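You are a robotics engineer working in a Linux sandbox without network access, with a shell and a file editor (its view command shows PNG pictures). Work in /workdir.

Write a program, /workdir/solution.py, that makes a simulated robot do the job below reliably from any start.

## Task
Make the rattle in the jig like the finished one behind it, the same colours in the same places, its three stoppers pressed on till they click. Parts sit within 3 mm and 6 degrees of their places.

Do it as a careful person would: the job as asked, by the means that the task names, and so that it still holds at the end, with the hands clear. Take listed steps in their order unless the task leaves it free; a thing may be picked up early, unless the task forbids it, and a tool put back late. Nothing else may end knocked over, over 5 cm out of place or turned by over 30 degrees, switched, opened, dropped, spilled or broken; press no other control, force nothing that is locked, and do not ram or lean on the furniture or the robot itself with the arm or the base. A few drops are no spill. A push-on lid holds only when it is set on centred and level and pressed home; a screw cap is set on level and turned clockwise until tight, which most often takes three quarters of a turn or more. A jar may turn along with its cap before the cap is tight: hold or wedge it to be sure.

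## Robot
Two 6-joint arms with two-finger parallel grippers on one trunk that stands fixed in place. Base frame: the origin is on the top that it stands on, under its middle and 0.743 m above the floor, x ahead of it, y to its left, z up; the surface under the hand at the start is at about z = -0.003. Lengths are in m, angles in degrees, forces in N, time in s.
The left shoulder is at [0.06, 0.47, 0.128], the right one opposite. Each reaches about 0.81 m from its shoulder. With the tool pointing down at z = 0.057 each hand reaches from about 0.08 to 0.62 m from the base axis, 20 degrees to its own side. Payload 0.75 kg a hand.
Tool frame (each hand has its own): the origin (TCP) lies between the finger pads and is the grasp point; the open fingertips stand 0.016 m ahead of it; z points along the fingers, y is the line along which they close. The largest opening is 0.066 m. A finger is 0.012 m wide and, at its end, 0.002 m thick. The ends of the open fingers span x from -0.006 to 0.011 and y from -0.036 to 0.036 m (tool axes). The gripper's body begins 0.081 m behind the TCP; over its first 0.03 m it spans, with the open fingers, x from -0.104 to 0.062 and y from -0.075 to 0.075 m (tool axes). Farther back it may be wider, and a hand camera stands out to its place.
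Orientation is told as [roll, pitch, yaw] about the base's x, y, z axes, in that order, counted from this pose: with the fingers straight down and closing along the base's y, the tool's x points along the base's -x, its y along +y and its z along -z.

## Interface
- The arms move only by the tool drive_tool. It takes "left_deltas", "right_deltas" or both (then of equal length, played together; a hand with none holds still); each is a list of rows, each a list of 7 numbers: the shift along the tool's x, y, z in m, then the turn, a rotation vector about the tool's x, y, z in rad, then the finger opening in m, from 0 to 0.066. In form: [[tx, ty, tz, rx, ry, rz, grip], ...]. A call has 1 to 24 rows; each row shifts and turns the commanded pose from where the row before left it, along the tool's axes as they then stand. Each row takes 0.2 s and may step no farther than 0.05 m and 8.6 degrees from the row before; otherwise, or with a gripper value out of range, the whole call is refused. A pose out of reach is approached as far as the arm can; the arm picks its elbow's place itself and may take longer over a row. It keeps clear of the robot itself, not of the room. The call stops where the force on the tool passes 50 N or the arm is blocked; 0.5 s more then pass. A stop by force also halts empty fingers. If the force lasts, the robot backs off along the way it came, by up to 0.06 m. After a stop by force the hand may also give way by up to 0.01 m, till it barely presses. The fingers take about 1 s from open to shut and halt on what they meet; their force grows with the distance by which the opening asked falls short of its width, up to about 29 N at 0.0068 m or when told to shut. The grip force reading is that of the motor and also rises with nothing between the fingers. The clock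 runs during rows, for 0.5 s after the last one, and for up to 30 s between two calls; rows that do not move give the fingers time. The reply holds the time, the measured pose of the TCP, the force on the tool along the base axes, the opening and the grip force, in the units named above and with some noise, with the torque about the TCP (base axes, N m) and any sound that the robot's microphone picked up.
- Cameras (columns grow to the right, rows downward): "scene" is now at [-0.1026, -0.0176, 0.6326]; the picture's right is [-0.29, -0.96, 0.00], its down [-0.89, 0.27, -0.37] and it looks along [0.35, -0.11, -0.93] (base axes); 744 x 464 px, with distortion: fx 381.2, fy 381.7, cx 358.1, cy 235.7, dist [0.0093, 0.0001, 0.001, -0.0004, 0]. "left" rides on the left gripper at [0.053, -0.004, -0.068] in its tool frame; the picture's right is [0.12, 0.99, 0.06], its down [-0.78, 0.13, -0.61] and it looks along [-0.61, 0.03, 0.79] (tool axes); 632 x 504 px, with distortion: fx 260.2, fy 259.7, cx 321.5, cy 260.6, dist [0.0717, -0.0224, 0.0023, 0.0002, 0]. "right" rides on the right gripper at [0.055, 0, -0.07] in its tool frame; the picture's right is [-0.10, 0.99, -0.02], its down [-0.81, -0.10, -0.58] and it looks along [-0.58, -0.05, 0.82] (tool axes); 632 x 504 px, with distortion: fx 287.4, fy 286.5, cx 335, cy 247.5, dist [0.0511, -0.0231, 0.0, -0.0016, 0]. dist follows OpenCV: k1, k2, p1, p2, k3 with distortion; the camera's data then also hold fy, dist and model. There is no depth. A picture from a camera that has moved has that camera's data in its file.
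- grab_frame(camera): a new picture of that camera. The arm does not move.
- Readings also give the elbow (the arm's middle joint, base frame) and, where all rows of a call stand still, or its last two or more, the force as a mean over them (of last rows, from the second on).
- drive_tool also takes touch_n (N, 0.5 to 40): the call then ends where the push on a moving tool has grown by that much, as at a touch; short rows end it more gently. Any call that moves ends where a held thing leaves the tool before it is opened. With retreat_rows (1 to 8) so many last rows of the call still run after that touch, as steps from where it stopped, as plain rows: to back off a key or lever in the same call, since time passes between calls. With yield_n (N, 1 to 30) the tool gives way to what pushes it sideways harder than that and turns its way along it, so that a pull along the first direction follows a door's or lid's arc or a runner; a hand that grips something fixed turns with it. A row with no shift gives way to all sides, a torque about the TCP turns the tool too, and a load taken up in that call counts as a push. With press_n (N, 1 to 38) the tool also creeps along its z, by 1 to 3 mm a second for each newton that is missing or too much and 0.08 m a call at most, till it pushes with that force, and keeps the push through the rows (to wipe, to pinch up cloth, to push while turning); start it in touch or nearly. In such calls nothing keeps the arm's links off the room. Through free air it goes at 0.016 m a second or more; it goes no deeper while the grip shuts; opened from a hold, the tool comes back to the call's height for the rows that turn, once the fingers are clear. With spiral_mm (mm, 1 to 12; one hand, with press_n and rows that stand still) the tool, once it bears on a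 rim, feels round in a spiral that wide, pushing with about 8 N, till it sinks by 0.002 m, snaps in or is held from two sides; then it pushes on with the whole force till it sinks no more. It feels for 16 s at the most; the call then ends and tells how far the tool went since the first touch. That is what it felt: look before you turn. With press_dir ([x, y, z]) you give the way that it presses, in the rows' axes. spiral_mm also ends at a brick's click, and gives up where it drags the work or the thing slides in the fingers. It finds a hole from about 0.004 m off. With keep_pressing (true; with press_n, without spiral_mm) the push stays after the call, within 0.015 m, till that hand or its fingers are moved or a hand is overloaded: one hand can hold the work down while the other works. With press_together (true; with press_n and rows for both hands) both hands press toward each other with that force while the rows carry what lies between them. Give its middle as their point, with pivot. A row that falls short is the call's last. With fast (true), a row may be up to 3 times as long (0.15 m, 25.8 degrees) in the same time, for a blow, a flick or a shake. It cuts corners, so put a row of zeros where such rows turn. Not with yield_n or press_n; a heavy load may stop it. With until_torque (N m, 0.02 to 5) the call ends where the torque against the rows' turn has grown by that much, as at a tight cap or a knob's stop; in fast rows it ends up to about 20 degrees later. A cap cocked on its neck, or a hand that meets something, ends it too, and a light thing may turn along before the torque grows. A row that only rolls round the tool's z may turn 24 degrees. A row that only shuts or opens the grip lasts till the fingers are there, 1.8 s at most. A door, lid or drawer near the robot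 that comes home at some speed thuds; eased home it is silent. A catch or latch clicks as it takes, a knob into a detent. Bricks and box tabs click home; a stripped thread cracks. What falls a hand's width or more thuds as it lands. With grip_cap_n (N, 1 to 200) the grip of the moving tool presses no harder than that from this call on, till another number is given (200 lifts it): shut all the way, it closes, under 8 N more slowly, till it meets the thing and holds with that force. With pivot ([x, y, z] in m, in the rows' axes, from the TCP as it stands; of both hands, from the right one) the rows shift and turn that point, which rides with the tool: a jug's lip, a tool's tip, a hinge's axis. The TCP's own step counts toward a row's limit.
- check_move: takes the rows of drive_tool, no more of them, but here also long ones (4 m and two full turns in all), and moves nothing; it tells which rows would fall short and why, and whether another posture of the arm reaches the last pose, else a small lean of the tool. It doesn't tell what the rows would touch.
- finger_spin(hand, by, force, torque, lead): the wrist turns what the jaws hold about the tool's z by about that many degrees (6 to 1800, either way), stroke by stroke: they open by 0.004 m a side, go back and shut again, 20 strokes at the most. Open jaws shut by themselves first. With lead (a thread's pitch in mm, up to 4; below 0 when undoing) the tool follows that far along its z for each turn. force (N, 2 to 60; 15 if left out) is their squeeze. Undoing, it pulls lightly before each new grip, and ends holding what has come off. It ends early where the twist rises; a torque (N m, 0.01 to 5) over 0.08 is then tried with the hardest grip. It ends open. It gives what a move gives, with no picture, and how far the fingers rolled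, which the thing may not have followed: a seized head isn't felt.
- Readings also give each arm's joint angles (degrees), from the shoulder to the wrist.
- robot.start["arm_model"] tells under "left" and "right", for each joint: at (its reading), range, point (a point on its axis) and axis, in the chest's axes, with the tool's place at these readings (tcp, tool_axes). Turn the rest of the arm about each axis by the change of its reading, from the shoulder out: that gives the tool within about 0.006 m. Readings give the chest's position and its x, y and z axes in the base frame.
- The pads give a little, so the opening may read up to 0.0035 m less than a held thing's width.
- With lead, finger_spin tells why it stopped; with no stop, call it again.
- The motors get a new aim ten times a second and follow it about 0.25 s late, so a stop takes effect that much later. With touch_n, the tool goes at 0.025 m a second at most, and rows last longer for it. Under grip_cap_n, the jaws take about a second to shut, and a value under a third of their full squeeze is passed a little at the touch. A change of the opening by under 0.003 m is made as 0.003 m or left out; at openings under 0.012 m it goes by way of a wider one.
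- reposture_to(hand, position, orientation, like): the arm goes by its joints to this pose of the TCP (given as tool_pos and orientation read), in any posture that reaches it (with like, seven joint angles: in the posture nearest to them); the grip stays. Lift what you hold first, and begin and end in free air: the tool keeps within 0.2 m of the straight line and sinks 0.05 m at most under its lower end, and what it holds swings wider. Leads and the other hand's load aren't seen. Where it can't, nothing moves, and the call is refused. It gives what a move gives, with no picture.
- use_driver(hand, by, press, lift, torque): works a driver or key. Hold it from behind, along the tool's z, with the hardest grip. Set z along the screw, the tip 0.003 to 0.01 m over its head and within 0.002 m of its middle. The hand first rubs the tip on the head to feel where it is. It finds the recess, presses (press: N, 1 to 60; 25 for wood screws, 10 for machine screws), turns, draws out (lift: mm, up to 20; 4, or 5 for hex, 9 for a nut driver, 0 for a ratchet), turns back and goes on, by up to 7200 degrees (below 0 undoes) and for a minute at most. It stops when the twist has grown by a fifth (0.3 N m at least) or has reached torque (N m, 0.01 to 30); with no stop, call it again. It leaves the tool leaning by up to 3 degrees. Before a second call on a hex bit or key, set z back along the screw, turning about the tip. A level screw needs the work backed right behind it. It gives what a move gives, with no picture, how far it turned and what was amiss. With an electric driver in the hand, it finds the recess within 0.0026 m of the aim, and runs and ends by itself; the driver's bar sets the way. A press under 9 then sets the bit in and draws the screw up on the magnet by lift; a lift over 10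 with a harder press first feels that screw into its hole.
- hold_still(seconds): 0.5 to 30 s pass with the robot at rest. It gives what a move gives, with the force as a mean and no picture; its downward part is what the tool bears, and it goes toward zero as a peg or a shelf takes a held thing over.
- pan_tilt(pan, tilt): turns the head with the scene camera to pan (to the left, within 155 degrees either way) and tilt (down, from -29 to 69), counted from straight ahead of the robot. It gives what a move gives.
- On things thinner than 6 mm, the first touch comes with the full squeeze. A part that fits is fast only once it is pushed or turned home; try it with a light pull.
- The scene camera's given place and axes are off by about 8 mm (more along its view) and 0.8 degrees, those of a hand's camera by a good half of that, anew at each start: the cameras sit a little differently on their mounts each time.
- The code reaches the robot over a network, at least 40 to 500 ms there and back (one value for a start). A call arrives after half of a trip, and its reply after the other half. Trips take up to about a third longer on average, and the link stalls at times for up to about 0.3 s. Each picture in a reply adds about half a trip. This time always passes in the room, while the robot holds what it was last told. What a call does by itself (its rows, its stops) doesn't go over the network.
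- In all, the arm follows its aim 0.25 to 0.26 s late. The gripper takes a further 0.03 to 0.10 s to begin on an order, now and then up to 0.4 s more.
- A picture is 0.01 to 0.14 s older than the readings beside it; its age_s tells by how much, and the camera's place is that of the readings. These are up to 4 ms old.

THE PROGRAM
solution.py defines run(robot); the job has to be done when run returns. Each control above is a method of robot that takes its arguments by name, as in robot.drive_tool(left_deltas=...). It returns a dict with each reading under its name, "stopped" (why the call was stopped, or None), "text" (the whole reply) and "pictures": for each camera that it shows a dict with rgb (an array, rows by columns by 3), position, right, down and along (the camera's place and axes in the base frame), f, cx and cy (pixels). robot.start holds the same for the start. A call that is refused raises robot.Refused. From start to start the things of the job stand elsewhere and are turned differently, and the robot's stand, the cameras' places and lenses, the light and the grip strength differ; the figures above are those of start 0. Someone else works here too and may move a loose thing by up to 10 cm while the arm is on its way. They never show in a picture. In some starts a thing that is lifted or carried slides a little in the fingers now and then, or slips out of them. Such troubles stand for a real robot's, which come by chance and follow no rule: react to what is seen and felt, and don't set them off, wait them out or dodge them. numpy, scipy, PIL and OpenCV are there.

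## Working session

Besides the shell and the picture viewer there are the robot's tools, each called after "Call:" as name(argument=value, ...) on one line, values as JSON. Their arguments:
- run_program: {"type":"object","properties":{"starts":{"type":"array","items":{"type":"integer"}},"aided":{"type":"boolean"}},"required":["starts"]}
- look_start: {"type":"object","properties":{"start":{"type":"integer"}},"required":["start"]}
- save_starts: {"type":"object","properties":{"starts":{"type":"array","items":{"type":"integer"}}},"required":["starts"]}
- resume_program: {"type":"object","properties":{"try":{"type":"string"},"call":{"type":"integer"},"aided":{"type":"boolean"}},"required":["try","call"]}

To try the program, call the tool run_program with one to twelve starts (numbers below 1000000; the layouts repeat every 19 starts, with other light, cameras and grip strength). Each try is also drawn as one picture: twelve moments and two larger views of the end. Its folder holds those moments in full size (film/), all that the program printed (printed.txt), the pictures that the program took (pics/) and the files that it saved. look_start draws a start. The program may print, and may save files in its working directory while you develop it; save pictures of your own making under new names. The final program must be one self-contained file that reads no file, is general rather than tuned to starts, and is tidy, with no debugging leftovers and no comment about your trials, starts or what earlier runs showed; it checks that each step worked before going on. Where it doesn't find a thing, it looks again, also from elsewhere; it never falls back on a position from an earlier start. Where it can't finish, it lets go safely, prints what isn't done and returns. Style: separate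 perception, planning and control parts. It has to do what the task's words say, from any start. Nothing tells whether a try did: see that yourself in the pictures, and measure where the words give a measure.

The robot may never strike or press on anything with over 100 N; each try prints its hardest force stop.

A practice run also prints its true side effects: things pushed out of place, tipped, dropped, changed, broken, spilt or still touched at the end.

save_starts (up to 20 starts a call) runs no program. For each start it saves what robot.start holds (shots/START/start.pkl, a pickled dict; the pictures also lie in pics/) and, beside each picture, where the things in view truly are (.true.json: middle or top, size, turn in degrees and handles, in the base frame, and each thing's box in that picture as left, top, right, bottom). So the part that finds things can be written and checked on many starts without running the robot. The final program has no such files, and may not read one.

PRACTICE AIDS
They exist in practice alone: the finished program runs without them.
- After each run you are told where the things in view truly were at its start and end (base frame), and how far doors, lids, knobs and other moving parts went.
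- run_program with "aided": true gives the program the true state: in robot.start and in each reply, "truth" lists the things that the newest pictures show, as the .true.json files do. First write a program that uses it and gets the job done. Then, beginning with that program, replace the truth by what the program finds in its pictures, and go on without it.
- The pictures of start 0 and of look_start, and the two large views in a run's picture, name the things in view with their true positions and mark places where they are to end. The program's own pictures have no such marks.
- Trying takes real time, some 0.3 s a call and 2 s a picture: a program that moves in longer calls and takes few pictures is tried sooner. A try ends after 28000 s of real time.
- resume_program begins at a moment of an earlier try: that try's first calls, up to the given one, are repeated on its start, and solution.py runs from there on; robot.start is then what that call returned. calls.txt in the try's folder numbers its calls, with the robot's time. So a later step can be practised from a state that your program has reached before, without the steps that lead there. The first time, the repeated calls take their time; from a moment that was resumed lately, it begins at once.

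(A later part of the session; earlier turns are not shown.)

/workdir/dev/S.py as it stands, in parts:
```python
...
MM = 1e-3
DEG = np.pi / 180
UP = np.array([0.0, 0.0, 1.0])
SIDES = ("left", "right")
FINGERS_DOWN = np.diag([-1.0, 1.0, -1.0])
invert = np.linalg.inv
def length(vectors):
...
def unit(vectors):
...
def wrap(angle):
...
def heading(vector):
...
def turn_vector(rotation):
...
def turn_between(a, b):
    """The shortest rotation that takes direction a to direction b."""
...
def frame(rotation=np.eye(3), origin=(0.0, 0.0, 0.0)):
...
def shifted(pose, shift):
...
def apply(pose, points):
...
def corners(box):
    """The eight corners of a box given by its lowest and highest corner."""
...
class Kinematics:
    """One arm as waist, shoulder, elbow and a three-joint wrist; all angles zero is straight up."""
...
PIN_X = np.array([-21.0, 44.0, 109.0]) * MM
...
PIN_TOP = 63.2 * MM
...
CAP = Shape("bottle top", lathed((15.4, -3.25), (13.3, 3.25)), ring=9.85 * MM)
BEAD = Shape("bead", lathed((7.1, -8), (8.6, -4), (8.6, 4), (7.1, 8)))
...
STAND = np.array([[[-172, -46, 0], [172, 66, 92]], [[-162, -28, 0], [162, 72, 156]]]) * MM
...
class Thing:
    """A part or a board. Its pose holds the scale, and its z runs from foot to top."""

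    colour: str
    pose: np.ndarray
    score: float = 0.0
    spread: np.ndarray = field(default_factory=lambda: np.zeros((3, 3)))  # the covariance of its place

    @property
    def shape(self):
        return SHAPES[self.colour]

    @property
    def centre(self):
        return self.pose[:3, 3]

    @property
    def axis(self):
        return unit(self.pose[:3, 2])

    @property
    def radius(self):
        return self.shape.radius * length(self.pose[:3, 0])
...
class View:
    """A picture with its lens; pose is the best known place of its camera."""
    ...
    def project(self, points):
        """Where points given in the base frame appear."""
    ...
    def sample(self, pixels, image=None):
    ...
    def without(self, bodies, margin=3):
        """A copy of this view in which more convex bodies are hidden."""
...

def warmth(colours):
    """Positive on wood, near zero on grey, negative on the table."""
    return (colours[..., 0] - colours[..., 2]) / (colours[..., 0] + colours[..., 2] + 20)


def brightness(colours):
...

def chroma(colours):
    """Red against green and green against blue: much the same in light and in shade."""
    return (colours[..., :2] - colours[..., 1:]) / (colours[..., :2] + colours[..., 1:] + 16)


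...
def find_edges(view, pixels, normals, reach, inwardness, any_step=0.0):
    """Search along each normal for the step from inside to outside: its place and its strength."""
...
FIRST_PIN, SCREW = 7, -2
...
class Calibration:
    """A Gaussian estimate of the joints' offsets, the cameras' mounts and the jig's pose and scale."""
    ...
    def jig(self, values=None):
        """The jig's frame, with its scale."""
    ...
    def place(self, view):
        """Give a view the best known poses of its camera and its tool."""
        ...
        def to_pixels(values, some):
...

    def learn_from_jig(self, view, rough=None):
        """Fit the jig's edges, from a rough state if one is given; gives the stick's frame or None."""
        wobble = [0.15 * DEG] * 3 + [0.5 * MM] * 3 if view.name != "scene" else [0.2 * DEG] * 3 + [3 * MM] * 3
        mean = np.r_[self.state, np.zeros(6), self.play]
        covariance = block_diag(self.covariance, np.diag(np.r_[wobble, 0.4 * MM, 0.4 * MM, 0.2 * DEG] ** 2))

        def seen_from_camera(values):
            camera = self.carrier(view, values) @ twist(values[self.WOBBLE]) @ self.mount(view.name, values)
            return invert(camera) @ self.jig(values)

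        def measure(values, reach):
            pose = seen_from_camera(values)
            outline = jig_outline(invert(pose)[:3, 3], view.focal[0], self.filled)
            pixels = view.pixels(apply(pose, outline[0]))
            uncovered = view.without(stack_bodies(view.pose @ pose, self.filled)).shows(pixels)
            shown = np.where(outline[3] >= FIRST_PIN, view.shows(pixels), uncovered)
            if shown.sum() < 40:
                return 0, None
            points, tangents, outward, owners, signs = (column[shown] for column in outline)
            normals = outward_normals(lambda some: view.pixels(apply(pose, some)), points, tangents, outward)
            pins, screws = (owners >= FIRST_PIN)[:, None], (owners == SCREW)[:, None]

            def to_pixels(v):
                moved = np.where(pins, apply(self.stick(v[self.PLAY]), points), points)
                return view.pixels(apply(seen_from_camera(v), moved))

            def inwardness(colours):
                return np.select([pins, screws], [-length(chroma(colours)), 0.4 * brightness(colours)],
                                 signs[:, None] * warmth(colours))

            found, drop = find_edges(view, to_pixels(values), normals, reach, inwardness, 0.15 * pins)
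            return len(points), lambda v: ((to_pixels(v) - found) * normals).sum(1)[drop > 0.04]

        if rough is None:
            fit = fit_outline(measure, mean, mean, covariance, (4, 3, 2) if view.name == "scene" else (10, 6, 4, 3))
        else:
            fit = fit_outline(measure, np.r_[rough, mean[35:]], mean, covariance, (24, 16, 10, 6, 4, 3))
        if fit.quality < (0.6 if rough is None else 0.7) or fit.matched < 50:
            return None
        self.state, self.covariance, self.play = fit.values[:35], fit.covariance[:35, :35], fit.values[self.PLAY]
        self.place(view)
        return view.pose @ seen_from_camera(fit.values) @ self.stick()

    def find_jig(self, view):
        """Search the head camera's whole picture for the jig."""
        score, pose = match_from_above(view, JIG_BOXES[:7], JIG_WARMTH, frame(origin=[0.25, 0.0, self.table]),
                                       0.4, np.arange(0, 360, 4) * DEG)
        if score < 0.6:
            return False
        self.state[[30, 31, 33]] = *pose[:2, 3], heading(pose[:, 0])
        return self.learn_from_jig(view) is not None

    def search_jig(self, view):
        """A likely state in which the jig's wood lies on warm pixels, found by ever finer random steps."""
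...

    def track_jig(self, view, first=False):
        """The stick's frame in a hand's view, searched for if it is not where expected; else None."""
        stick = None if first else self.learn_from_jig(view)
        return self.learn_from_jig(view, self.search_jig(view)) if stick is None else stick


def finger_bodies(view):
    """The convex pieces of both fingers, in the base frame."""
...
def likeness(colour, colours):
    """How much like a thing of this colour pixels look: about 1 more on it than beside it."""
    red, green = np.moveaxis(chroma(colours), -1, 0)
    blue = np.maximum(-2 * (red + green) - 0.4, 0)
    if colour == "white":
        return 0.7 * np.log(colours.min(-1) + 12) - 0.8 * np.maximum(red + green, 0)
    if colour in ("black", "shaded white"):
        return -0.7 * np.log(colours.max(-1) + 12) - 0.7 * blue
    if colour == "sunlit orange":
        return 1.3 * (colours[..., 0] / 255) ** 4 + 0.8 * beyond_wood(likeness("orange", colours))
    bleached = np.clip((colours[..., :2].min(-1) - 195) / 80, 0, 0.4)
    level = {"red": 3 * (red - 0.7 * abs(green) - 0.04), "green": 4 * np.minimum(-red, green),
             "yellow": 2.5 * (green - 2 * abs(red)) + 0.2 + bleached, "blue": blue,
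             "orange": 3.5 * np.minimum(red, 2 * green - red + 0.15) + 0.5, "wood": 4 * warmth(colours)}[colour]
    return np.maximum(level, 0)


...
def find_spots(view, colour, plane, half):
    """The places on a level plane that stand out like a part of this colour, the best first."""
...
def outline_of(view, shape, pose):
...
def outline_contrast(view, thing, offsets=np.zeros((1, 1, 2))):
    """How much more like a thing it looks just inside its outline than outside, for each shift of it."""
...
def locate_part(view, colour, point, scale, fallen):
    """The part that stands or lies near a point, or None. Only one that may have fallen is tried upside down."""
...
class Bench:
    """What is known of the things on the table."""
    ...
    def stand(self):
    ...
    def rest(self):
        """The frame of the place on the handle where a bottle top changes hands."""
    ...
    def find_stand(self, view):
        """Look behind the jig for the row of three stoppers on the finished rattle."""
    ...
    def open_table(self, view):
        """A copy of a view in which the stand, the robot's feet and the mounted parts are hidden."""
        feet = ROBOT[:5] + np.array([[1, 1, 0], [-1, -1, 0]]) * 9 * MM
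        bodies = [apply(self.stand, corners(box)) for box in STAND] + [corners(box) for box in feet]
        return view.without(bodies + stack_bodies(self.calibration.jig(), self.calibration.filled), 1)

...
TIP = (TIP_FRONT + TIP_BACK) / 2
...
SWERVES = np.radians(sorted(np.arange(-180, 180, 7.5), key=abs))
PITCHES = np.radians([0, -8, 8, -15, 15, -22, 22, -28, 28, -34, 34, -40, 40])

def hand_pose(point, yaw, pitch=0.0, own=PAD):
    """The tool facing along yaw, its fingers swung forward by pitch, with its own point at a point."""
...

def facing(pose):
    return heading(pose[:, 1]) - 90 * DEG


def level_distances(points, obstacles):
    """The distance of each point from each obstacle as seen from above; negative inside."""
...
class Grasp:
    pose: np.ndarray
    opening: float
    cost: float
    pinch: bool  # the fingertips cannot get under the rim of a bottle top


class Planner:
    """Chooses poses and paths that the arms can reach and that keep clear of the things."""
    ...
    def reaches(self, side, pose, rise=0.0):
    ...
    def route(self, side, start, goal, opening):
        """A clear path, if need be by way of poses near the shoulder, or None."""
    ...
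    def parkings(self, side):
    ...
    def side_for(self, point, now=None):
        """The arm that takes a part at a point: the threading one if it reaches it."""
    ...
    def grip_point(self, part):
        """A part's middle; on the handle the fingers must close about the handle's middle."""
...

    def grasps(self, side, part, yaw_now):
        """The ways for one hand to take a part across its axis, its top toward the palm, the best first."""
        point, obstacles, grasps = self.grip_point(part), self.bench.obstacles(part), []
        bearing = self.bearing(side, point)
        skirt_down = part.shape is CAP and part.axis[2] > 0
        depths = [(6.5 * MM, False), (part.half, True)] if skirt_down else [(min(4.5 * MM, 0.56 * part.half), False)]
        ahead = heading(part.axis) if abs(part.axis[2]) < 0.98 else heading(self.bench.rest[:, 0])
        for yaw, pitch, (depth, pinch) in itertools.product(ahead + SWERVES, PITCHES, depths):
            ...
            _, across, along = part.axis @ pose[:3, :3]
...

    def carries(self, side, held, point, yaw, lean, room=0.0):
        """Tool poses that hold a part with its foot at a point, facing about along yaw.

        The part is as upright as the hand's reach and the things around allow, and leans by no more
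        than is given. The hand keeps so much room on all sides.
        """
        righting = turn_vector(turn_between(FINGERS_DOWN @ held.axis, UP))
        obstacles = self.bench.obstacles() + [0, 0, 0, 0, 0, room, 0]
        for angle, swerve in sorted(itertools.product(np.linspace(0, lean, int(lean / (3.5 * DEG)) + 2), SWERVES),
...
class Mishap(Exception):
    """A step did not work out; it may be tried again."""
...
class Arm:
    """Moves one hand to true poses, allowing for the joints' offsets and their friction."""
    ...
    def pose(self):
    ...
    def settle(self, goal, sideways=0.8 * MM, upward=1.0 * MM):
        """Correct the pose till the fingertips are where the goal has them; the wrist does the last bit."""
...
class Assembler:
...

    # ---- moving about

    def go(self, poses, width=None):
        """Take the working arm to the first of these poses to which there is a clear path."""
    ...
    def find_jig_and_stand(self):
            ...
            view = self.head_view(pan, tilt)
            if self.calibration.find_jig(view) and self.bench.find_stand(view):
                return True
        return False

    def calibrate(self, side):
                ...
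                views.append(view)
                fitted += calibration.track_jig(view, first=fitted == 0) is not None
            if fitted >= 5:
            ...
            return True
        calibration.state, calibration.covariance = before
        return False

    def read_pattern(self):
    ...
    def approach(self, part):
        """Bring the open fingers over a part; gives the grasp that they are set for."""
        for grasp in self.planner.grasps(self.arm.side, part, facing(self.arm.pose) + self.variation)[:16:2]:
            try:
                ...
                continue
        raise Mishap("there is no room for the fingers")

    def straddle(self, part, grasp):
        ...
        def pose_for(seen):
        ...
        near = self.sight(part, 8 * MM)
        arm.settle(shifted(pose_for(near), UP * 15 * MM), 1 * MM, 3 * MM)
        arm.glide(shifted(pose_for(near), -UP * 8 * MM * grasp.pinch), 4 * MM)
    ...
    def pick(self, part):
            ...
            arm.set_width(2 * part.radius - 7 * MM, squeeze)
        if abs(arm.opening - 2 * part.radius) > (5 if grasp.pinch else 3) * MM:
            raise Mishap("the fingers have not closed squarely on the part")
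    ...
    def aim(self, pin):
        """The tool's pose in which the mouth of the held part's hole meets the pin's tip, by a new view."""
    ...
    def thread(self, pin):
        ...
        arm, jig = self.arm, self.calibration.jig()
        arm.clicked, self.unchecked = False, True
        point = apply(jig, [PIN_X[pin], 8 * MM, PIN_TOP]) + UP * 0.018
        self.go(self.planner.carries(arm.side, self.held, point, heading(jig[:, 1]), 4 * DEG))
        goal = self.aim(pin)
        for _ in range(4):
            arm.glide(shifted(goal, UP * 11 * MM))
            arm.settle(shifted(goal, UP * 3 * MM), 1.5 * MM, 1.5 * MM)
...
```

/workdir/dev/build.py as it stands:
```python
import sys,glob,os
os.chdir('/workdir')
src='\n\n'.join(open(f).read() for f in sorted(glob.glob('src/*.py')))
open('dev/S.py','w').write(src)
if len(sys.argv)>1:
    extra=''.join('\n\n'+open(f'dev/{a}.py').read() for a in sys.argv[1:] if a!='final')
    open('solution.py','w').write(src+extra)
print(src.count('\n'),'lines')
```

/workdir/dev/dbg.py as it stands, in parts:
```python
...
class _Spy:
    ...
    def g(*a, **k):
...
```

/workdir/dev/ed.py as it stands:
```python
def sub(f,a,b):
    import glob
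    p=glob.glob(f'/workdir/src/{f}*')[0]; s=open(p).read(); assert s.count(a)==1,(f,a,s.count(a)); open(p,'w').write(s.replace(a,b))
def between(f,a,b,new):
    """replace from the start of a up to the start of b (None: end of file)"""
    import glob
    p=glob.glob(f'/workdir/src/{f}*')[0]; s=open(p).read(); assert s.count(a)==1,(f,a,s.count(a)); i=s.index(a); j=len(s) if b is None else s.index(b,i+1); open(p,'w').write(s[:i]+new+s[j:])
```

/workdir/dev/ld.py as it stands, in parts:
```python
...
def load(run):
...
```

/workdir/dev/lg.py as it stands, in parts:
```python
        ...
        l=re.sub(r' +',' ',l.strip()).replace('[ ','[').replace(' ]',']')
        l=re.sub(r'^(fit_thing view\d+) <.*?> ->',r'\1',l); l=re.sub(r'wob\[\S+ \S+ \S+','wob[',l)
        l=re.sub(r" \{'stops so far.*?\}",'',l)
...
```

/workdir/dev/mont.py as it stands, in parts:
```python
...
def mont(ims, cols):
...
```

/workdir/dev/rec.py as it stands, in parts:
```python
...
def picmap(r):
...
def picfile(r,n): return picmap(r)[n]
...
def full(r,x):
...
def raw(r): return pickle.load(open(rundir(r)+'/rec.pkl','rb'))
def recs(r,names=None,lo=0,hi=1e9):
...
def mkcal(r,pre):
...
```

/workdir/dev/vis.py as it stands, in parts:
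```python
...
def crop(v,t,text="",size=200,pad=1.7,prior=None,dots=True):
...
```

View /workdir/dev/v.png

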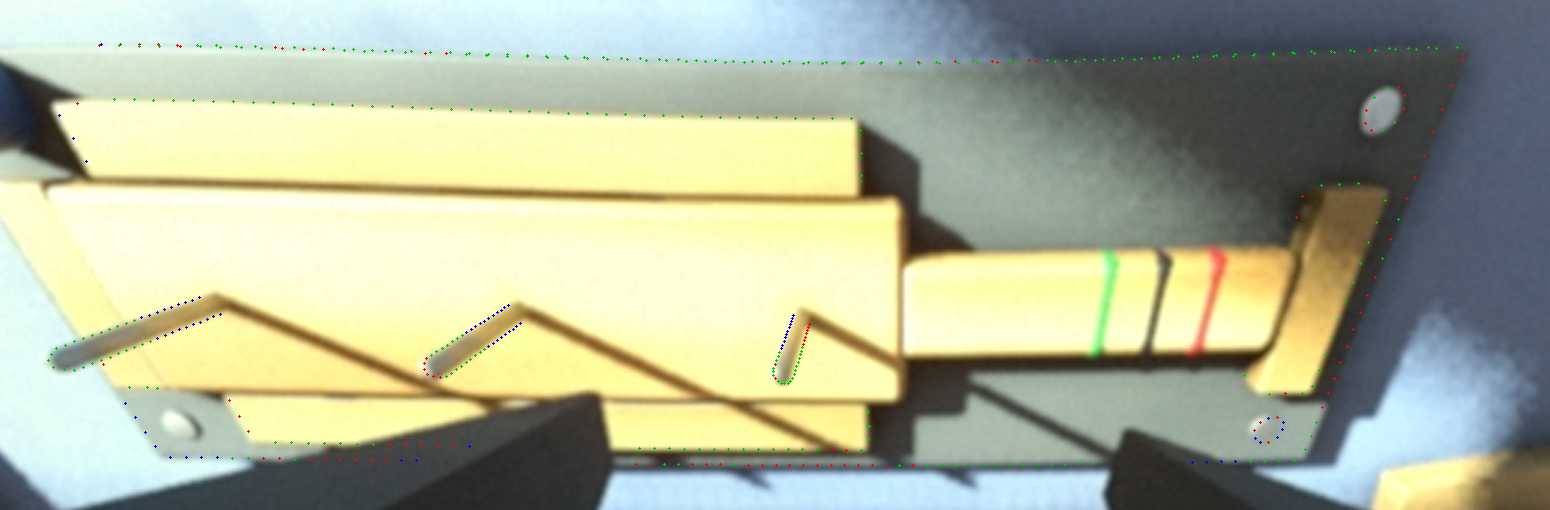

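```bash
cd /workdir/dev && cat > t42.py <<'E'
# jig-fit quality under variants of the source
from rec import *
import sys,types
np.set_printoptions(precision=0,suppress=True,linewidth=200)
src=open('S.py').read(); old=src[src.index('            def inwardness(colours):'):src.index('            return len(points), lambda v: ((to_pixels(v) - found)')]
def variant(pin,edge,anyp,anye):
    m=types.ModuleType('m'); sys.modules['m']=m; exec(src.replace(old,f'''            def inwardness(colours):
                glare = (colours[..., 0] / 255) ** 4
                return np.select([pins, screws], [{pin}, 0.4 * brightness(colours)], signs[:, None] * ({edge}))
            wood = ((owners > 0) & (owners < FIRST_PIN))[:, None]
            found, drop = find_edges(view, to_pixels(values), normals, reach, inwardness, {anyp} * pins + {anye})
'''),m.__dict__); fo=m.fit_outline
    def fo2(*a): m.last=fo(*a); return m.last
    m.fit_outline=fo2; return m
V=[variant('-length(chroma(colours))','warmth(colours)',.15,0),variant('-length(chroma(colours)) - 0.3 * glare','warmth(colours)',.15,0),variant('-length(chroma(colours)) - 0.3 * glare','warmth(colours) + 0.2 * glare * wood',.15,0),variant('-length(chroma(colours)) - 0.3 * glare','warmth(colours) + 0.2 * glare * wood',.13,.02)]
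for r in ('29:51','25:4','25:106','25:114','25:105','25:36','29:49'):
    E=[e for e in raw(r)['rec'] if e['name']=='learn_from_jig' and e['args'][0]['name']!='scene']; E=E[:15] if r=='29:51' else E[:10]+E[10::5]; Q=[]
    for e in E:
        a=[full(r,x) for x in e['args']]; q=[]
        for m in V:
            c=mkcal(r,e['pre']); c.place(a[0]); m.Calibration.learn_from_jig(c,*a); q.append(m.last.quality*100)
        Q.append(q)
    Q=np.array(Q); print(r,len(Q),'mean',Q.mean(0),'p15',np.percentile(Q,15,0),'n<60',(Q<60).sum(0))
    if r=='29:51': print(Q.T)
E
python3 t42.py
```

```text
29:51 15 mean [59. 65. 70. 70.] p15 [46. 54. 69. 69.] n<60 [6 4 1 1]
[[71. 83. 79. 68. 73. 65. 60. 52. 21. 47. 46. 63. 50. 38. 63.]
 [68. 84. 83. 70. 73. 77. 71. 53. 22. 65. 45. 68. 59. 62. 71.]
 [70. 84. 83. 70. 76. 78. 73. 73. 17. 71. 70. 69. 63. 75. 76.]
 [70. 85. 84. 69. 77. 78. 73. 71. 18. 69. 71. 70. 62. 75. 76.]]
25:4 25 mean [78. 80. 80. 80.] p15 [71. 74. 75. 75.] n<60 [0 0 0 0]
25:106 31 mean [80. 80. 82. 83.] p15 [77. 77. 78. 79.] n<60 [2 2 1 1]
25:114 24 mean [86. 87. 87. 88.] p15 [78. 80. 79. 80.] n<60 [0 0 0 0]
25:105 25 mean [88. 89. 89. 90.] p15 [81. 84. 84. 85.] n<60 [0 0 0 0]
25:36 25 mean [75. 75. 76. 76.] p15 [69. 69. 70. 69.] n<60 [3 3 3 4]
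29:49 25 mean [82. 83. 83. 83.] p15 [78. 78. 78. 80.] n<60 [3 1 1 3]
```

```bash
cd /workdir/dev && python3 - <<'E'
from ed import *
sub('32','''                return np.select([pins, screws], [-length(chroma(colours)), 0.4 * brightness(colours)],
                                 signs[:, None] * warmth(colours))''','''                return np.select([pins, screws], [-length(chroma(colours)) - 0.3 * glare(colours), 0.4 * brightness(colours)],
                                 signs[:, None] * (warmth(colours) + 0.2 * glare(colours) * (owners > 0)[:, None]))''')
sub('30','''def chroma(colours):''','''def glare(colours):
    """Near 1 where the sun bleaches a warm colour."""
    return (colours[..., 0] / 255) ** 4


def chroma(colours):''')
sub('34','1.3 * (colours[..., 0] / 255) ** 4 +','1.3 * glare(colours) +')
sub('32','''    def learn_from_jig(self, view, rough=None):
        """Fit the jig's edges, from a rough state if one is given; gives the stick's frame or None."""''','''    def learn_from_jig(self, view, rough=None, needed=0.6):
        """Fit the jig's edges, from a rough state if one is given; gives the stick's frame if enough of them are met."""''')
sub('32','if fit.quality < (0.6 if rough is None else 0.7) or','if fit.quality < needed or')
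sub('32','''    def track_jig(self, view, first=False):''','''    def track_jig(self, view, needed=0.52, first=False):''')
sub('32','''        stick = None if first else self.learn_from_jig(view)
        return self.learn_from_jig(view, self.search_jig(view)) if stick is None else stick''','''        stick = None if first else self.learn_from_jig(view, None, needed)
        return self.learn_from_jig(view, self.search_jig(view), needed + 0.1) if stick is None else stick''')
sub('32','''    def find_jig(self, view):''','''    def find_jig(self, view, needed):''')
sub('32','return self.learn_from_jig(view) is not None','return self.learn_from_jig(view, None, needed) is not None')
sub('60','self.calibration.find_jig(view) and self.bench.find_stand(view):\n                return True\n        return False','self.calibration.find_jig(view, self.standard) and self.bench.find_stand(view):\n                return True\n        self.setbacks += 1\n        return False')
sub('60','calibration.track_jig(view, first=fitted == 0)','calibration.track_jig(view, self.standard, first=fitted == 0)')
sub('60','''        calibration.state, calibration.covariance = before
''','''        calibration.state, calibration.covariance = before
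        self.setbacks += 1
''')
sub('60','''    # ---- moving about
''','''    @property
    def standard(self):
        """How much of the jig's outline a first fit must meet; less after a setback, for the light may be poor."""
        return 0.6 - 0.05 * self.setbacks

    # ---- moving about
''')
E
python3 build.py; cat > t43.py <<'E'
# best hand picture of a true place: RUN x y ...
from rec import *
import sys,json
ims=[]
for a in sys.argv[1:]:
    r,x,y=a.split(','); p=np.array([float(x),float(y),.006]); c=[]
    for n,f in picmap(r).items():
        if n<sorted(picmap(r))[-70] or 'scene' in f: continue
        d=json.load(open(f[:-3]+'json')); d['rgb']=np.zeros((504,632,3)); v=View('h',d); px=v.project(p)
        if 100<px[0]<530 and 60<px[1]<400 and (px[1]<200 or abs(px[0]-320)<60): c.append((length(p-v.pose[:3,3]),n,px,f))
    for d,n,px,f in sorted(c)[:1]:
        im=cv2.resize(cv2.getRectSubPix(cv2.imread(f),(240,240),tuple(px)),None,fx=1.5,fy=1.5); ims.append(cv2.putText(im,f'{r} {n} {d:.2f}',(5,20),0,.6,(255,0,255),2))
for e in recs('29:46',['fit_thing'],268,280):
    if 'seated' in e['ctx'] and e['out'].score>.7: ims.append(cv2.resize(crop(e['args'][0],e['out'],f"{e['args'][0].n} {e['out'].score:.2f} {outline_contrast(e['args'][0],e['out'])[0]:.2f}"),(360,360))); break
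cv2.imwrite('v.png',mont(ims,5))
E
python3 t43.py 29:38,.301,-.197 29:40,.502,-.161 29:41,.465,-.205 29:45,.468,-.139; python3 lg.py 29:38 350 353 | cut -c1-150 | tail -5
```

```text
1796 lines
find -> <blue [307.5 -203.1 2.] ax[-29.2 49.3 -2.] q4.00> 7.4s
>pick <blue [307.5 -203.1 2.] ax[-29.2 49.3 -2.] q4.00>
>approach <blue [307.5 -203.1 2.] ax[-29.2 49.3 -2.] q4.00>
!! approach Mishap('there is no room for the fingers')
>recover
```

View /workdir/dev/v.png

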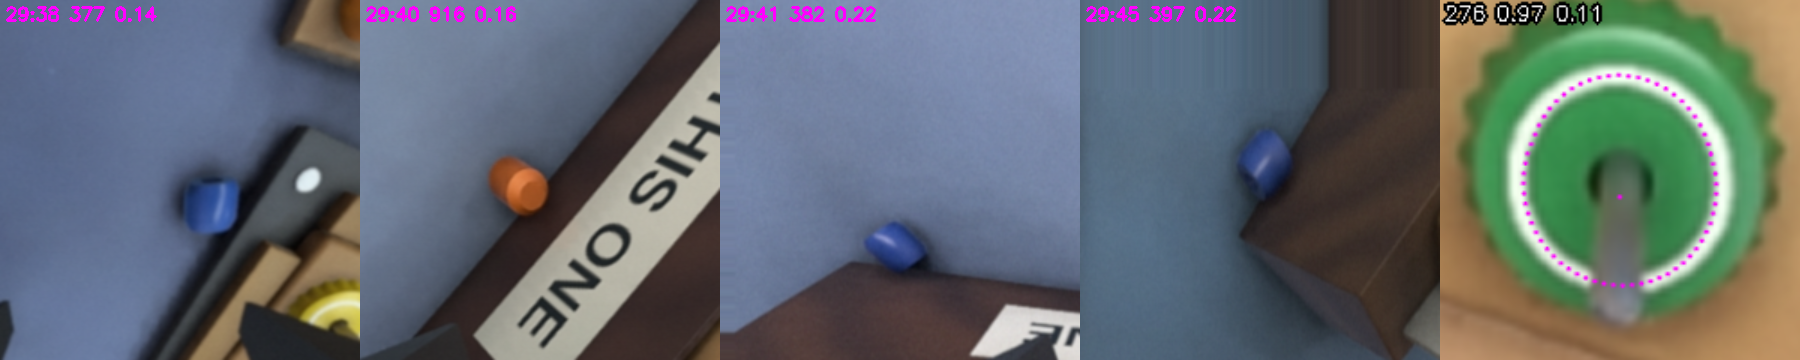

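```bash
cd /workdir/dev && cat > jb.py <<'E'
# job(RUN,n): Assembler restored from the last snapshot before call n; pview(job,RUN,n): placed view
from rec import *
import json
def _un(x):
    if isinstance(x,tuple) and len(x)==5 and isinstance(x[0],str) and x[0]=='THING': return Thing(*x[1:])
    return type(x)(map(_un,x)) if isinstance(x,(list,tuple)) else x
def job(r,n=1e9):
    st=raw(r)['start']; sn=[s for s in raw(r)['snap'] if s['n']<=n][-1]; j=object.__new__(Assembler)
    j.calibration=Calibration({s:Kinematics(st['arm_model'][s],st['chest position']) for s in SIDES},None); j.bench=Bench(j.calibration); j.planner=Planner(j.bench)
    R=type('R',(),{'start':st}); j.arms={s:Arm(R,s,j.calibration) for s in SIDES}
    for o,d in zip([j,j.calibration,j.bench,j.arms['left'],j.arms['right']],sn['state']): o.__dict__.update({k:_un(v) for k,v in d.items()})
    j.arm=j.arms[sn['side']]; return j
def pview(j,r,n):
    f=picfile(r,n); d=json.load(open(f[:-3]+'json')); d['rgb']=cv2.imread(f)[...,::-1]; v=View(f[:-4].split('_')[-1],d); v.n=n; j.calibration.place(v)
    if v.name=='scene': return v
    v.opening=.066; return v.without(finger_bodies(v))
E
cat > t44.py <<'E'
from jb import *
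np.set_printoptions(precision=1,suppress=True,linewidth=200)
ims=[]
for r,n,col in (('29:40',916,'orange'),('29:41',382,'blue'),('29:45',397,'blue')):
    j=job(r); v=pview(j,r,n); plane=j.bench.stand@frame(origin=[0,-.05,.01])
    for s,p in find_spots(v,col,plane,(.18,.02))[:1]:
        t=locate_part(v,col,p,j.calibration.scale,True); 
        if t: ray=t.centre-v.pose[:3,3]; c=v.pose[:3,3]+ray*(j.calibration.table+.0084-v.pose[2,3])/ray[2]; print(r,s,t.score,apply(invert(j.bench.stand),c)*1e3,t.axis@j.bench.stand[:3,:3],j.bench.stand_from_jig[:3,3]*1e3)
    o=j.bench.open_table(v); im=v.rgb[...,::-1].astype(np.uint8).copy(); cv2.drawContours(im,cv2.findContours(o.hidden,1,1)[0],-1,(255,0,255),1); ims.append(im[:340])
cv2.imwrite('v.png',mont(ims,3))
print([ (job(r).bench.stand_from_jig[:2,3]*1e3).round() for r in ['25:4','25:36','25:31','25:106','25:114','25:118','25:105','25:120','29:38','29:43','29:46','29:49']])
E
python3 t44.py
```

```text
29:40 0.621387 0.9895833333333334 [ 47.7 -53.9   8.4] [0. 0. 1.] [  2. 232.   0.]
29:41 0.4241139 0.9470856984456381 [143.4 -53.5   8.4] [-0.6  0.8 -0. ] [  2. 232.   0.]
29:45 0.27444085 0.7766103347142538 [142.1 -49.9   8.4] [-1.   0.2 -0. ] [  2. 230.   0.]
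[array([ -2., 234.]), array([  0., 226.]), array([  0., 228.]), array([  0., 230.]), array([  2., 230.]), array([  2., 232.]), array([  0., 232.]), array([  2., 232.]), array([  2., 232.]), array([  2., 230.]), array([ -6., 234.]), array([  2., 230.])]
```

View /workdir/dev/v.png

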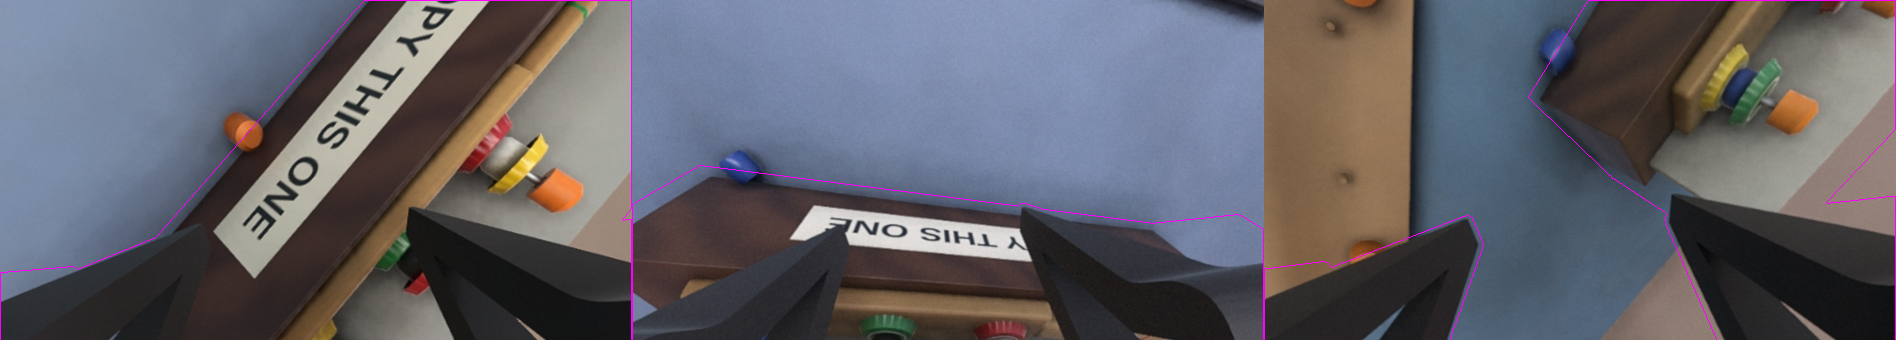

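```bash
cd /workdir/dev && python3 - <<'E'
from ed import *
sub('36','''        """A copy of a view in which the stand, the robot's feet and the mounted parts are hidden."""''','''        """A copy of a view in which the stand above its foot, the robot's feet and the mounted parts are hidden."""''')
sub('36','''        bodies = [apply(self.stand, corners(box)) for box in STAND] + [corners(box) for box in feet]''','''        stand = np.maximum(STAND, [-np.inf, -np.inf, 30 * MM])
        bodies = [apply(self.stand, corners(box)) for box in stand] + [corners(box) for box in feet]''')
sub('40','-34, 34, -40, 40])','-34, 34, -40, 40, 45])')
sub('40','''def facing(pose):''','''def backed_off(pose, rise):
    """The tool drawn back along its fingers till it is so much higher."""
    return shifted(pose, pose[:3, 2] * rise / pose[2, 2])


def facing(pose):''')
sub('40','''    pinch: bool  # the fingertips cannot get under the rim of a bottle top
''','''    pinch: bool  # the fingertips cannot get under the rim of a bottle top
    rough: bool  # it only serves to get the part out of a tight place
''')
between('40','    def grasps(self','    def carries(self','''    def grasps(self, side, part, yaw_now, rough):
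        """The ways for one hand to take a part, the best first: across its axis and top toward the palm, unless rough."""
        point, obstacles, grasps = self.grip_point(part), self.bench.obstacles(part), []
        bearing = self.bearing(side, point)
        depths = [(min(4.5 * MM, 0.56 * part.half), False)]
        if part.shape is CAP and part.axis[2] > 0:
            depths = [(6.5 * MM, False), (part.half, True)]
        if rough:  # what seems to overlap the part must in truth be a little farther off
            overlaps = part.radius - level_distances(part.centre[None], obstacles)[0]
            obstacles[:, 5] -= np.clip(overlaps, 0, 8 * MM) * (obstacles[:, 6] > part.centre[2])
            depths = depths if part.shape is CAP else [(3 * MM, False), (-1 * MM, False)]
        ahead = heading(part.axis) if abs(part.axis[2]) < 0.98 else heading(self.bench.rest[:, 0])
        for yaw, pitch, (depth, pinch) in itertools.product(ahead + SWERVES, PITCHES, depths):
            pose = hand_pose(point, yaw, pitch, TIP - depth * UP)
            _, across, along = part.axis @ pose[:3, :3]
            if (abs(across) > 0.1 and not rough) or not self.reaches(side, pose, 0.06):
                continue
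            tilt = np.arccos(np.clip(abs(along) if part.shape is BEAD else -along, -1, 1))
            askew = np.sin(2 * np.arcsin(min(abs(across), 1)))
            awkward = 6 * askew - depth / MM if rough else 8 * tilt + tilt ** 4
            tested = shifted(pose, UP * (0 if depth > 6 * MM else 3 * MM))
            shut = self.gaps(tested, 2 * part.radius, obstacles)
            for slack in (14 * MM, 8 * MM):
                gaps = np.minimum(shut, self.gaps(tested, 2 * part.radius + slack, obstacles))
                cost = (np.exp(-gaps / (2.5 * MM)).sum() / 3 - 60 * slack + awkward + 100 * pinch
                        + 0.1 * abs(wrap(yaw - bearing)) + 0.3 * abs(wrap(yaw - yaw_now)))
                opening = 2 * (part.radius + length(point - part.centre)) + slack
                grasps += [Grasp(pose, opening, cost, pinch, rough)] * int(gaps.min() > 0)
        return sorted(grasps, key=lambda grasp: grasp.cost)

''')
sub('40','''        righting = turn_vector(turn_between(FINGERS_DOWN @ held.axis, UP))
''','''        righting = turn_vector(turn_between(FINGERS_DOWN @ held.axis, UP)) * (abs(held.axis[1]) < 0.5)
''')
sub('40','''        than is given. The hand keeps so much room on all sides.''','''        than is given; one that is held by its ends stays as it is. The hand keeps so much room on all sides.''')
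between('60','''        for grasp in self.planner.grasps(''','''        raise Mishap("there is no room''','''        for rough in (False, True):
            for grasp in self.planner.grasps(self.arm.side, part, facing(self.arm.pose) + self.variation, rough)[:16:2]:
                try:
                    self.go([backed_off(grasp.pose, 22 * MM)], grasp.opening)
                    return grasp
                except NoWay:
                    continue
''')
sub('60','arm.settle(shifted(pose_for(near), UP * 15 * MM), 1 * MM, 3 * MM)','arm.settle(backed_off(pose_for(near), 15 * MM), 1 * MM, 3 * MM)')
sub('60','> (5 if grasp.pinch else 3) * MM','> (5 if grasp.pinch or grasp.rough else 3) * MM')
sub('60','''        arm.clicked, self.unchecked = False, True
        point = apply(jig, [PIN_X[pin], 8 * MM, PIN_TOP]) + UP * 0.018
        self.go(self.planner.carries(arm.side, self.held, point, heading(jig[:, 1]), 4 * DEG))
        goal = self.aim(pin)
''','''        point = apply(jig, [PIN_X[pin], 8 * MM, PIN_TOP]) + UP * 0.018
        self.go(self.planner.carries(arm.side, self.held, point, heading(jig[:, 1]), 4 * DEG))
        goal = self.aim(pin)
        arm.clicked, self.unchecked = False, True
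''')
E
python3 build.py; cat > t45.py <<'E'
from jb import *
import time,collections
np.set_printoptions(precision=2,suppress=True,linewidth=200)
for r,col,p,ax in (('29:40','orange',[47.7,-53.9,8.4],[0,0,1]),('29:41','blue',[143.4,-53.5,8.4],[-.6,.8,0]),('29:45','blue',[142.1,-49.9,8.4],[-1,.2,0]),('29:38','blue',None,None),('29:41','red',[0,-59,3.2],[0,0,1]),('25:105','blue',[0,-52,8.4],[1,0,0])):
    j=job(r); s=j.calibration.scale
    t=Thing(col,j.bench.stand@frame(turn_between(UP,unit(np.array(ax,float)))*s,np.array(p)*MM)) if p else max((q for q in j.bench.parts if q.colour==col),key=lambda q:q.score)
    side=j.planner.side_for(t.centre)
    for rough in (False,True):
        t0=time.time(); G=j.planner.grasps(side,t,0,rough); g=next((g for g in G[:16:2] if j.planner.route(side,next(j.planner.parkings(side)),backed_off(g.pose,.022),.066)),None)
        print(r,col,rough,len(G),g and (round(g.cost,1),g.pose[:3,2],t.axis@g.pose[:3,:3],(apply(invert(g.pose),t.centre)-TIP)[2].round(4),g.opening.round(3)),f'{time.time()-t0:.1f}s')
        if g: break
R=collections.defaultdict(list)
for r in [f'{a}:{d.split("start")[1]}' for a in (22,25,29) for d in glob.glob(f'../runs/0{a}_*')]:
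    for e in raw(r)['rec']:
        if e['name']=='fit_thing' and 'seated' in e['ctx'] and e['out'][0] in('white','black','blue') and e['out'][2]>.5:
            v,t=full(r,e['args'][0]),full(r,e['out']); px=v.project(apply(t.pose,outline_of(v,t.shape,t.pose))); ins=np.vstack([px+k*(px.mean(0)-px) for k in (.15,.35,.55)])
            R[t.colour].append((round(float(np.median(likeness({'white':'red','black':'green','blue':'yellow'}[t.colour],v.sample(ins)))),2),r))
for k,v in R.items(): print(k,len(v),sorted(v)[-5:])
E
python3 t45.py
```

```text
1811 lines
29:40 orange False 2 (np.float64(9.7), array([ 0.71, -0.03, -0.71]), array([-0.71,  0.  , -0.71]), np.float64(-0.0043), np.float64(0.029)) 0.4s
29:41 blue False 0 None 0.0s
29:41 blue True 18 (np.float64(4.2), array([ 0.7 ,  0.06, -0.71]), array([-0.56,  0.61,  0.56]), np.float64(-0.003), np.float64(0.031)) 0.9s
29:45 blue False 0 None 0.0s
29:45 blue True 8 (np.float64(0.2), array([ 0.71,  0.02, -0.71]), array([-0.09,  0.99,  0.09]), np.float64(-0.003), np.float64(0.033)) 0.8s
29:38 blue False 0 None 0.0s
29:38 blue True 841 (np.float64(-1.7), array([ 0.,  0., -1.]), array([-0.  ,  1.  , -0.02]), np.float64(-0.003), np.float64(0.025)) 0.9s
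29:41 red False 4 (np.float64(110.0), array([ 0.64,  0.06, -0.77]), array([-0.64,  0.  , -0.77]), np.float64(-0.0032), np.float64(0.044)) 0.6s
25:105 blue False 0 None 0.0s
25:105 blue True 8 (np.float64(-0.2), array([-0.71,  0.  , -0.71]), array([-0., -1., -0.]), np.float64(-0.003), np.float64(0.03)) 0.9s
white 29 [(0.0, '29:46'), (0.0, '29:49'), (0.0, '29:49'), (0.02, '25:120'), (0.02, '25:120')]
black 43 [(1.25, '29:43'), (1.26, '29:40'), (1.32, '29:40'), (1.32, '29:40'), (1.32, '29:40')]
blue 36 [(1.26, '29:41'), (1.39, '29:38'), (1.39, '29:38'), (1.41, '29:38'), (1.41, '29:38')]
```

```bash
cd /workdir/dev && sed -i 's/for a in (22,25,29)/for a in (22,25)/; s/^for r,col,p,ax in (/for r,col,p,ax in () and (/' t45.py && python3 t45.py; cd ..; python3 dev/th.py 29; python3 dev/th2.py 29 | tail -3 | cut -c1-90; grep -h -B2 -E "!! (lay|go|pick|sight)" runs/029_start{40,43,49}/log.txt | grep -E "^ +#|!!" | sed -E 's/ +/ /g; s/\[[-0-9., ]*\] F/F/; s/; the commanded.*//' | cut -c1-170
```

```text
white 20 [(0.0, '25:36'), (0.0, '25:4'), (0.0, '25:4'), (0.02, '25:120'), (0.02, '25:120')]
black 24 [(0.0, '25:31'), (0.0, '25:36'), (0.0, '25:36'), (0.0, '25:4'), (0.0, '25:4')]
blue 19 [(0.0, '25:31'), (0.0, '25:36'), (0.0, '25:36'), (0.0, '25:4'), (0.0, '25:4')]
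029_start40 738 orange pin 2 ['1.1 0.2 -2.9', '-2.5 -1.4 -0.2', '0.1 -0.6 -4.2', '-3.3 0.2 5.']
029_start43 221 green pin 1 ['-0.4 -0.1 -3.7', '-1.3 -1.4 2.', '0.4 0.3 -3.9', '-0.2 -0.7 8.5']
029_start43 397 black pin 1 ['0.4 0.5 -3.', '-2.8 -1.3 -1.8', '1.5 0.2 -1.4', '-0.1 -0.5 8.6']
029_start49 607 orange pin 0 ['0.4 0.6 -2.4', '-2.5 -2.6 0.4', '-0.3 0.3 -3.', '0.6 -0.8 6.3']
cap Counter({1: 31, 2: 1})
bead Counter({1: 16, 2: 1})
stopper Counter({1: 7, 2: 2})
stopper 5 
 mean [ 0.24  0.04 -3.74  0.05  0.06 -0.04  0.35  0.2   3.32  0.02 -0.07  6.7   2.58 10.98
 std  [0.54 0.3  0.74 0.35 0.24 0.51 0.87 0.56 0.54 0.52 0.19 0.51 1.13 1.17 0.57 0.28 0.1
 #47 t88 l n3 [365.2 242.7 27.4] F [-5.4, 3.0, 1.5] w22.5>23.5/4.7 {'grip_cap_n': 12} 
 #48 t89 l n3 [365.2 242.7 27.4] F [-5.5, 3.6, 1.7] w22.5>23.5/4.8 {'grip_cap_n': 12} 
!! pick Mishap('the fingers have not closed squarely on the part')
 #393 t544 l n3 [339. 34.8 70.1] F [-10.0, 16.8, -2.3] w34.6>34.4/0.1 {'grip_cap_n': 200} 
 #394 t546 l n3 [339. 34.8 70.1] F [-3.2, 5.1, 1.4] w21.4>21.4/0.1 {'grip_cap_n': 200} 
!! lay Mishap('fault')
 #561 t774 l n3 [318.7 120.2 25.1] F [1.3, -4.4, 5.0] w22.6>22.5/1.1 {'grip_cap_n': 12} 
!! pick Mishap('the fingers have not closed squarely on the part')
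 #147 t206 r n15 [396. -69.9 103.4] F [-2.4, -4.0, -0.8] w23.8>23.5/0.0 stopped in row 5 (right hand): the held thing left the tool
!! go Mishap('stopped in row 5 (right hand): the held thing left the tool
 #203 t285 r n3 [ 261.5 -174.3 11.8] F [-3.0, -5.5, -2.8] w23.8>28.8/27.1 {'grip_cap_n': 200} stopped in row 3 (right hand): the force on the tool passed its limit at 56 
!! pick Mishap('stopped in row 3 (right hand): the force on the tool passed its limit at 56 N (the readings are from after the stop)
 #618 t794 r n3 [391.2 -38.6 35.8] F [6.2, 7.9, -2.2] w23.8>27.7/9.6 {'grip_cap_n': 12} {'stops so far': '1, the hardest at 56 N'}
 #619 t796 r n3 [391.1 -38.6 35.8] F [5.5, 8.3, -3.0] w23.8>27.7/9.7 {'grip_cap_n': 12} {'stops so far': '1, the hardest at 56 N'}
!! pick Mishap('the fingers have not closed squarely on the part')
 #170 t278 l n3 [292.4 241.6 32.7] F [-1.7, 1.6, -1.6] w24.5>24.4/2.9 {'grip_cap_n': 12} stopped in row 1 (left hand): the held thing left the tool
!! pick Mishap('stopped in row 1 (left hand): the held thing left the tool
 #451 t693 l n3 [329.6 171.3 78.3] F [-1.5, 0.5, -0.5] w36.4>36.3/0.0 {'grip_cap_n': 200} 
 #452 t694 l n3 [330.4 172.1 78.4] F [0.5, -0.6, 0.3] w23.3>23.2/0.1 {'grip_cap_n': 200} 
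!! lay Mishap('fault')
 #471 t728 l n3 [328.1 174.3 28.4] F [-7.0, 8.7, 17.2] w24.5>30.6/4.9 {'grip_cap_n': 4} 
 #472 t730 l n6 [326.7 173.2 48.4] F [4.5, -5.7, 2.5] w24.5>26.0/0.1 stopped in row 5 (left hand): the held thing left the tool
!! pick Mishap('stopped in row 5 (left hand): the held thing left the tool
 #489 t762 l n3 [323.6 169.7 28.4] F [1.5, -0.4, 17.0] w24.5>25.3/1.1 {'grip_cap_n': 200} 
 #490 t763 l n3 [323.7 169.6 28.4] F [0.5, -1.2, 16.9] w24.5>25.3/2.0 {'grip_cap_n': 4} 
!! pick Mishap('the fingers have not closed squarely on the part')
```

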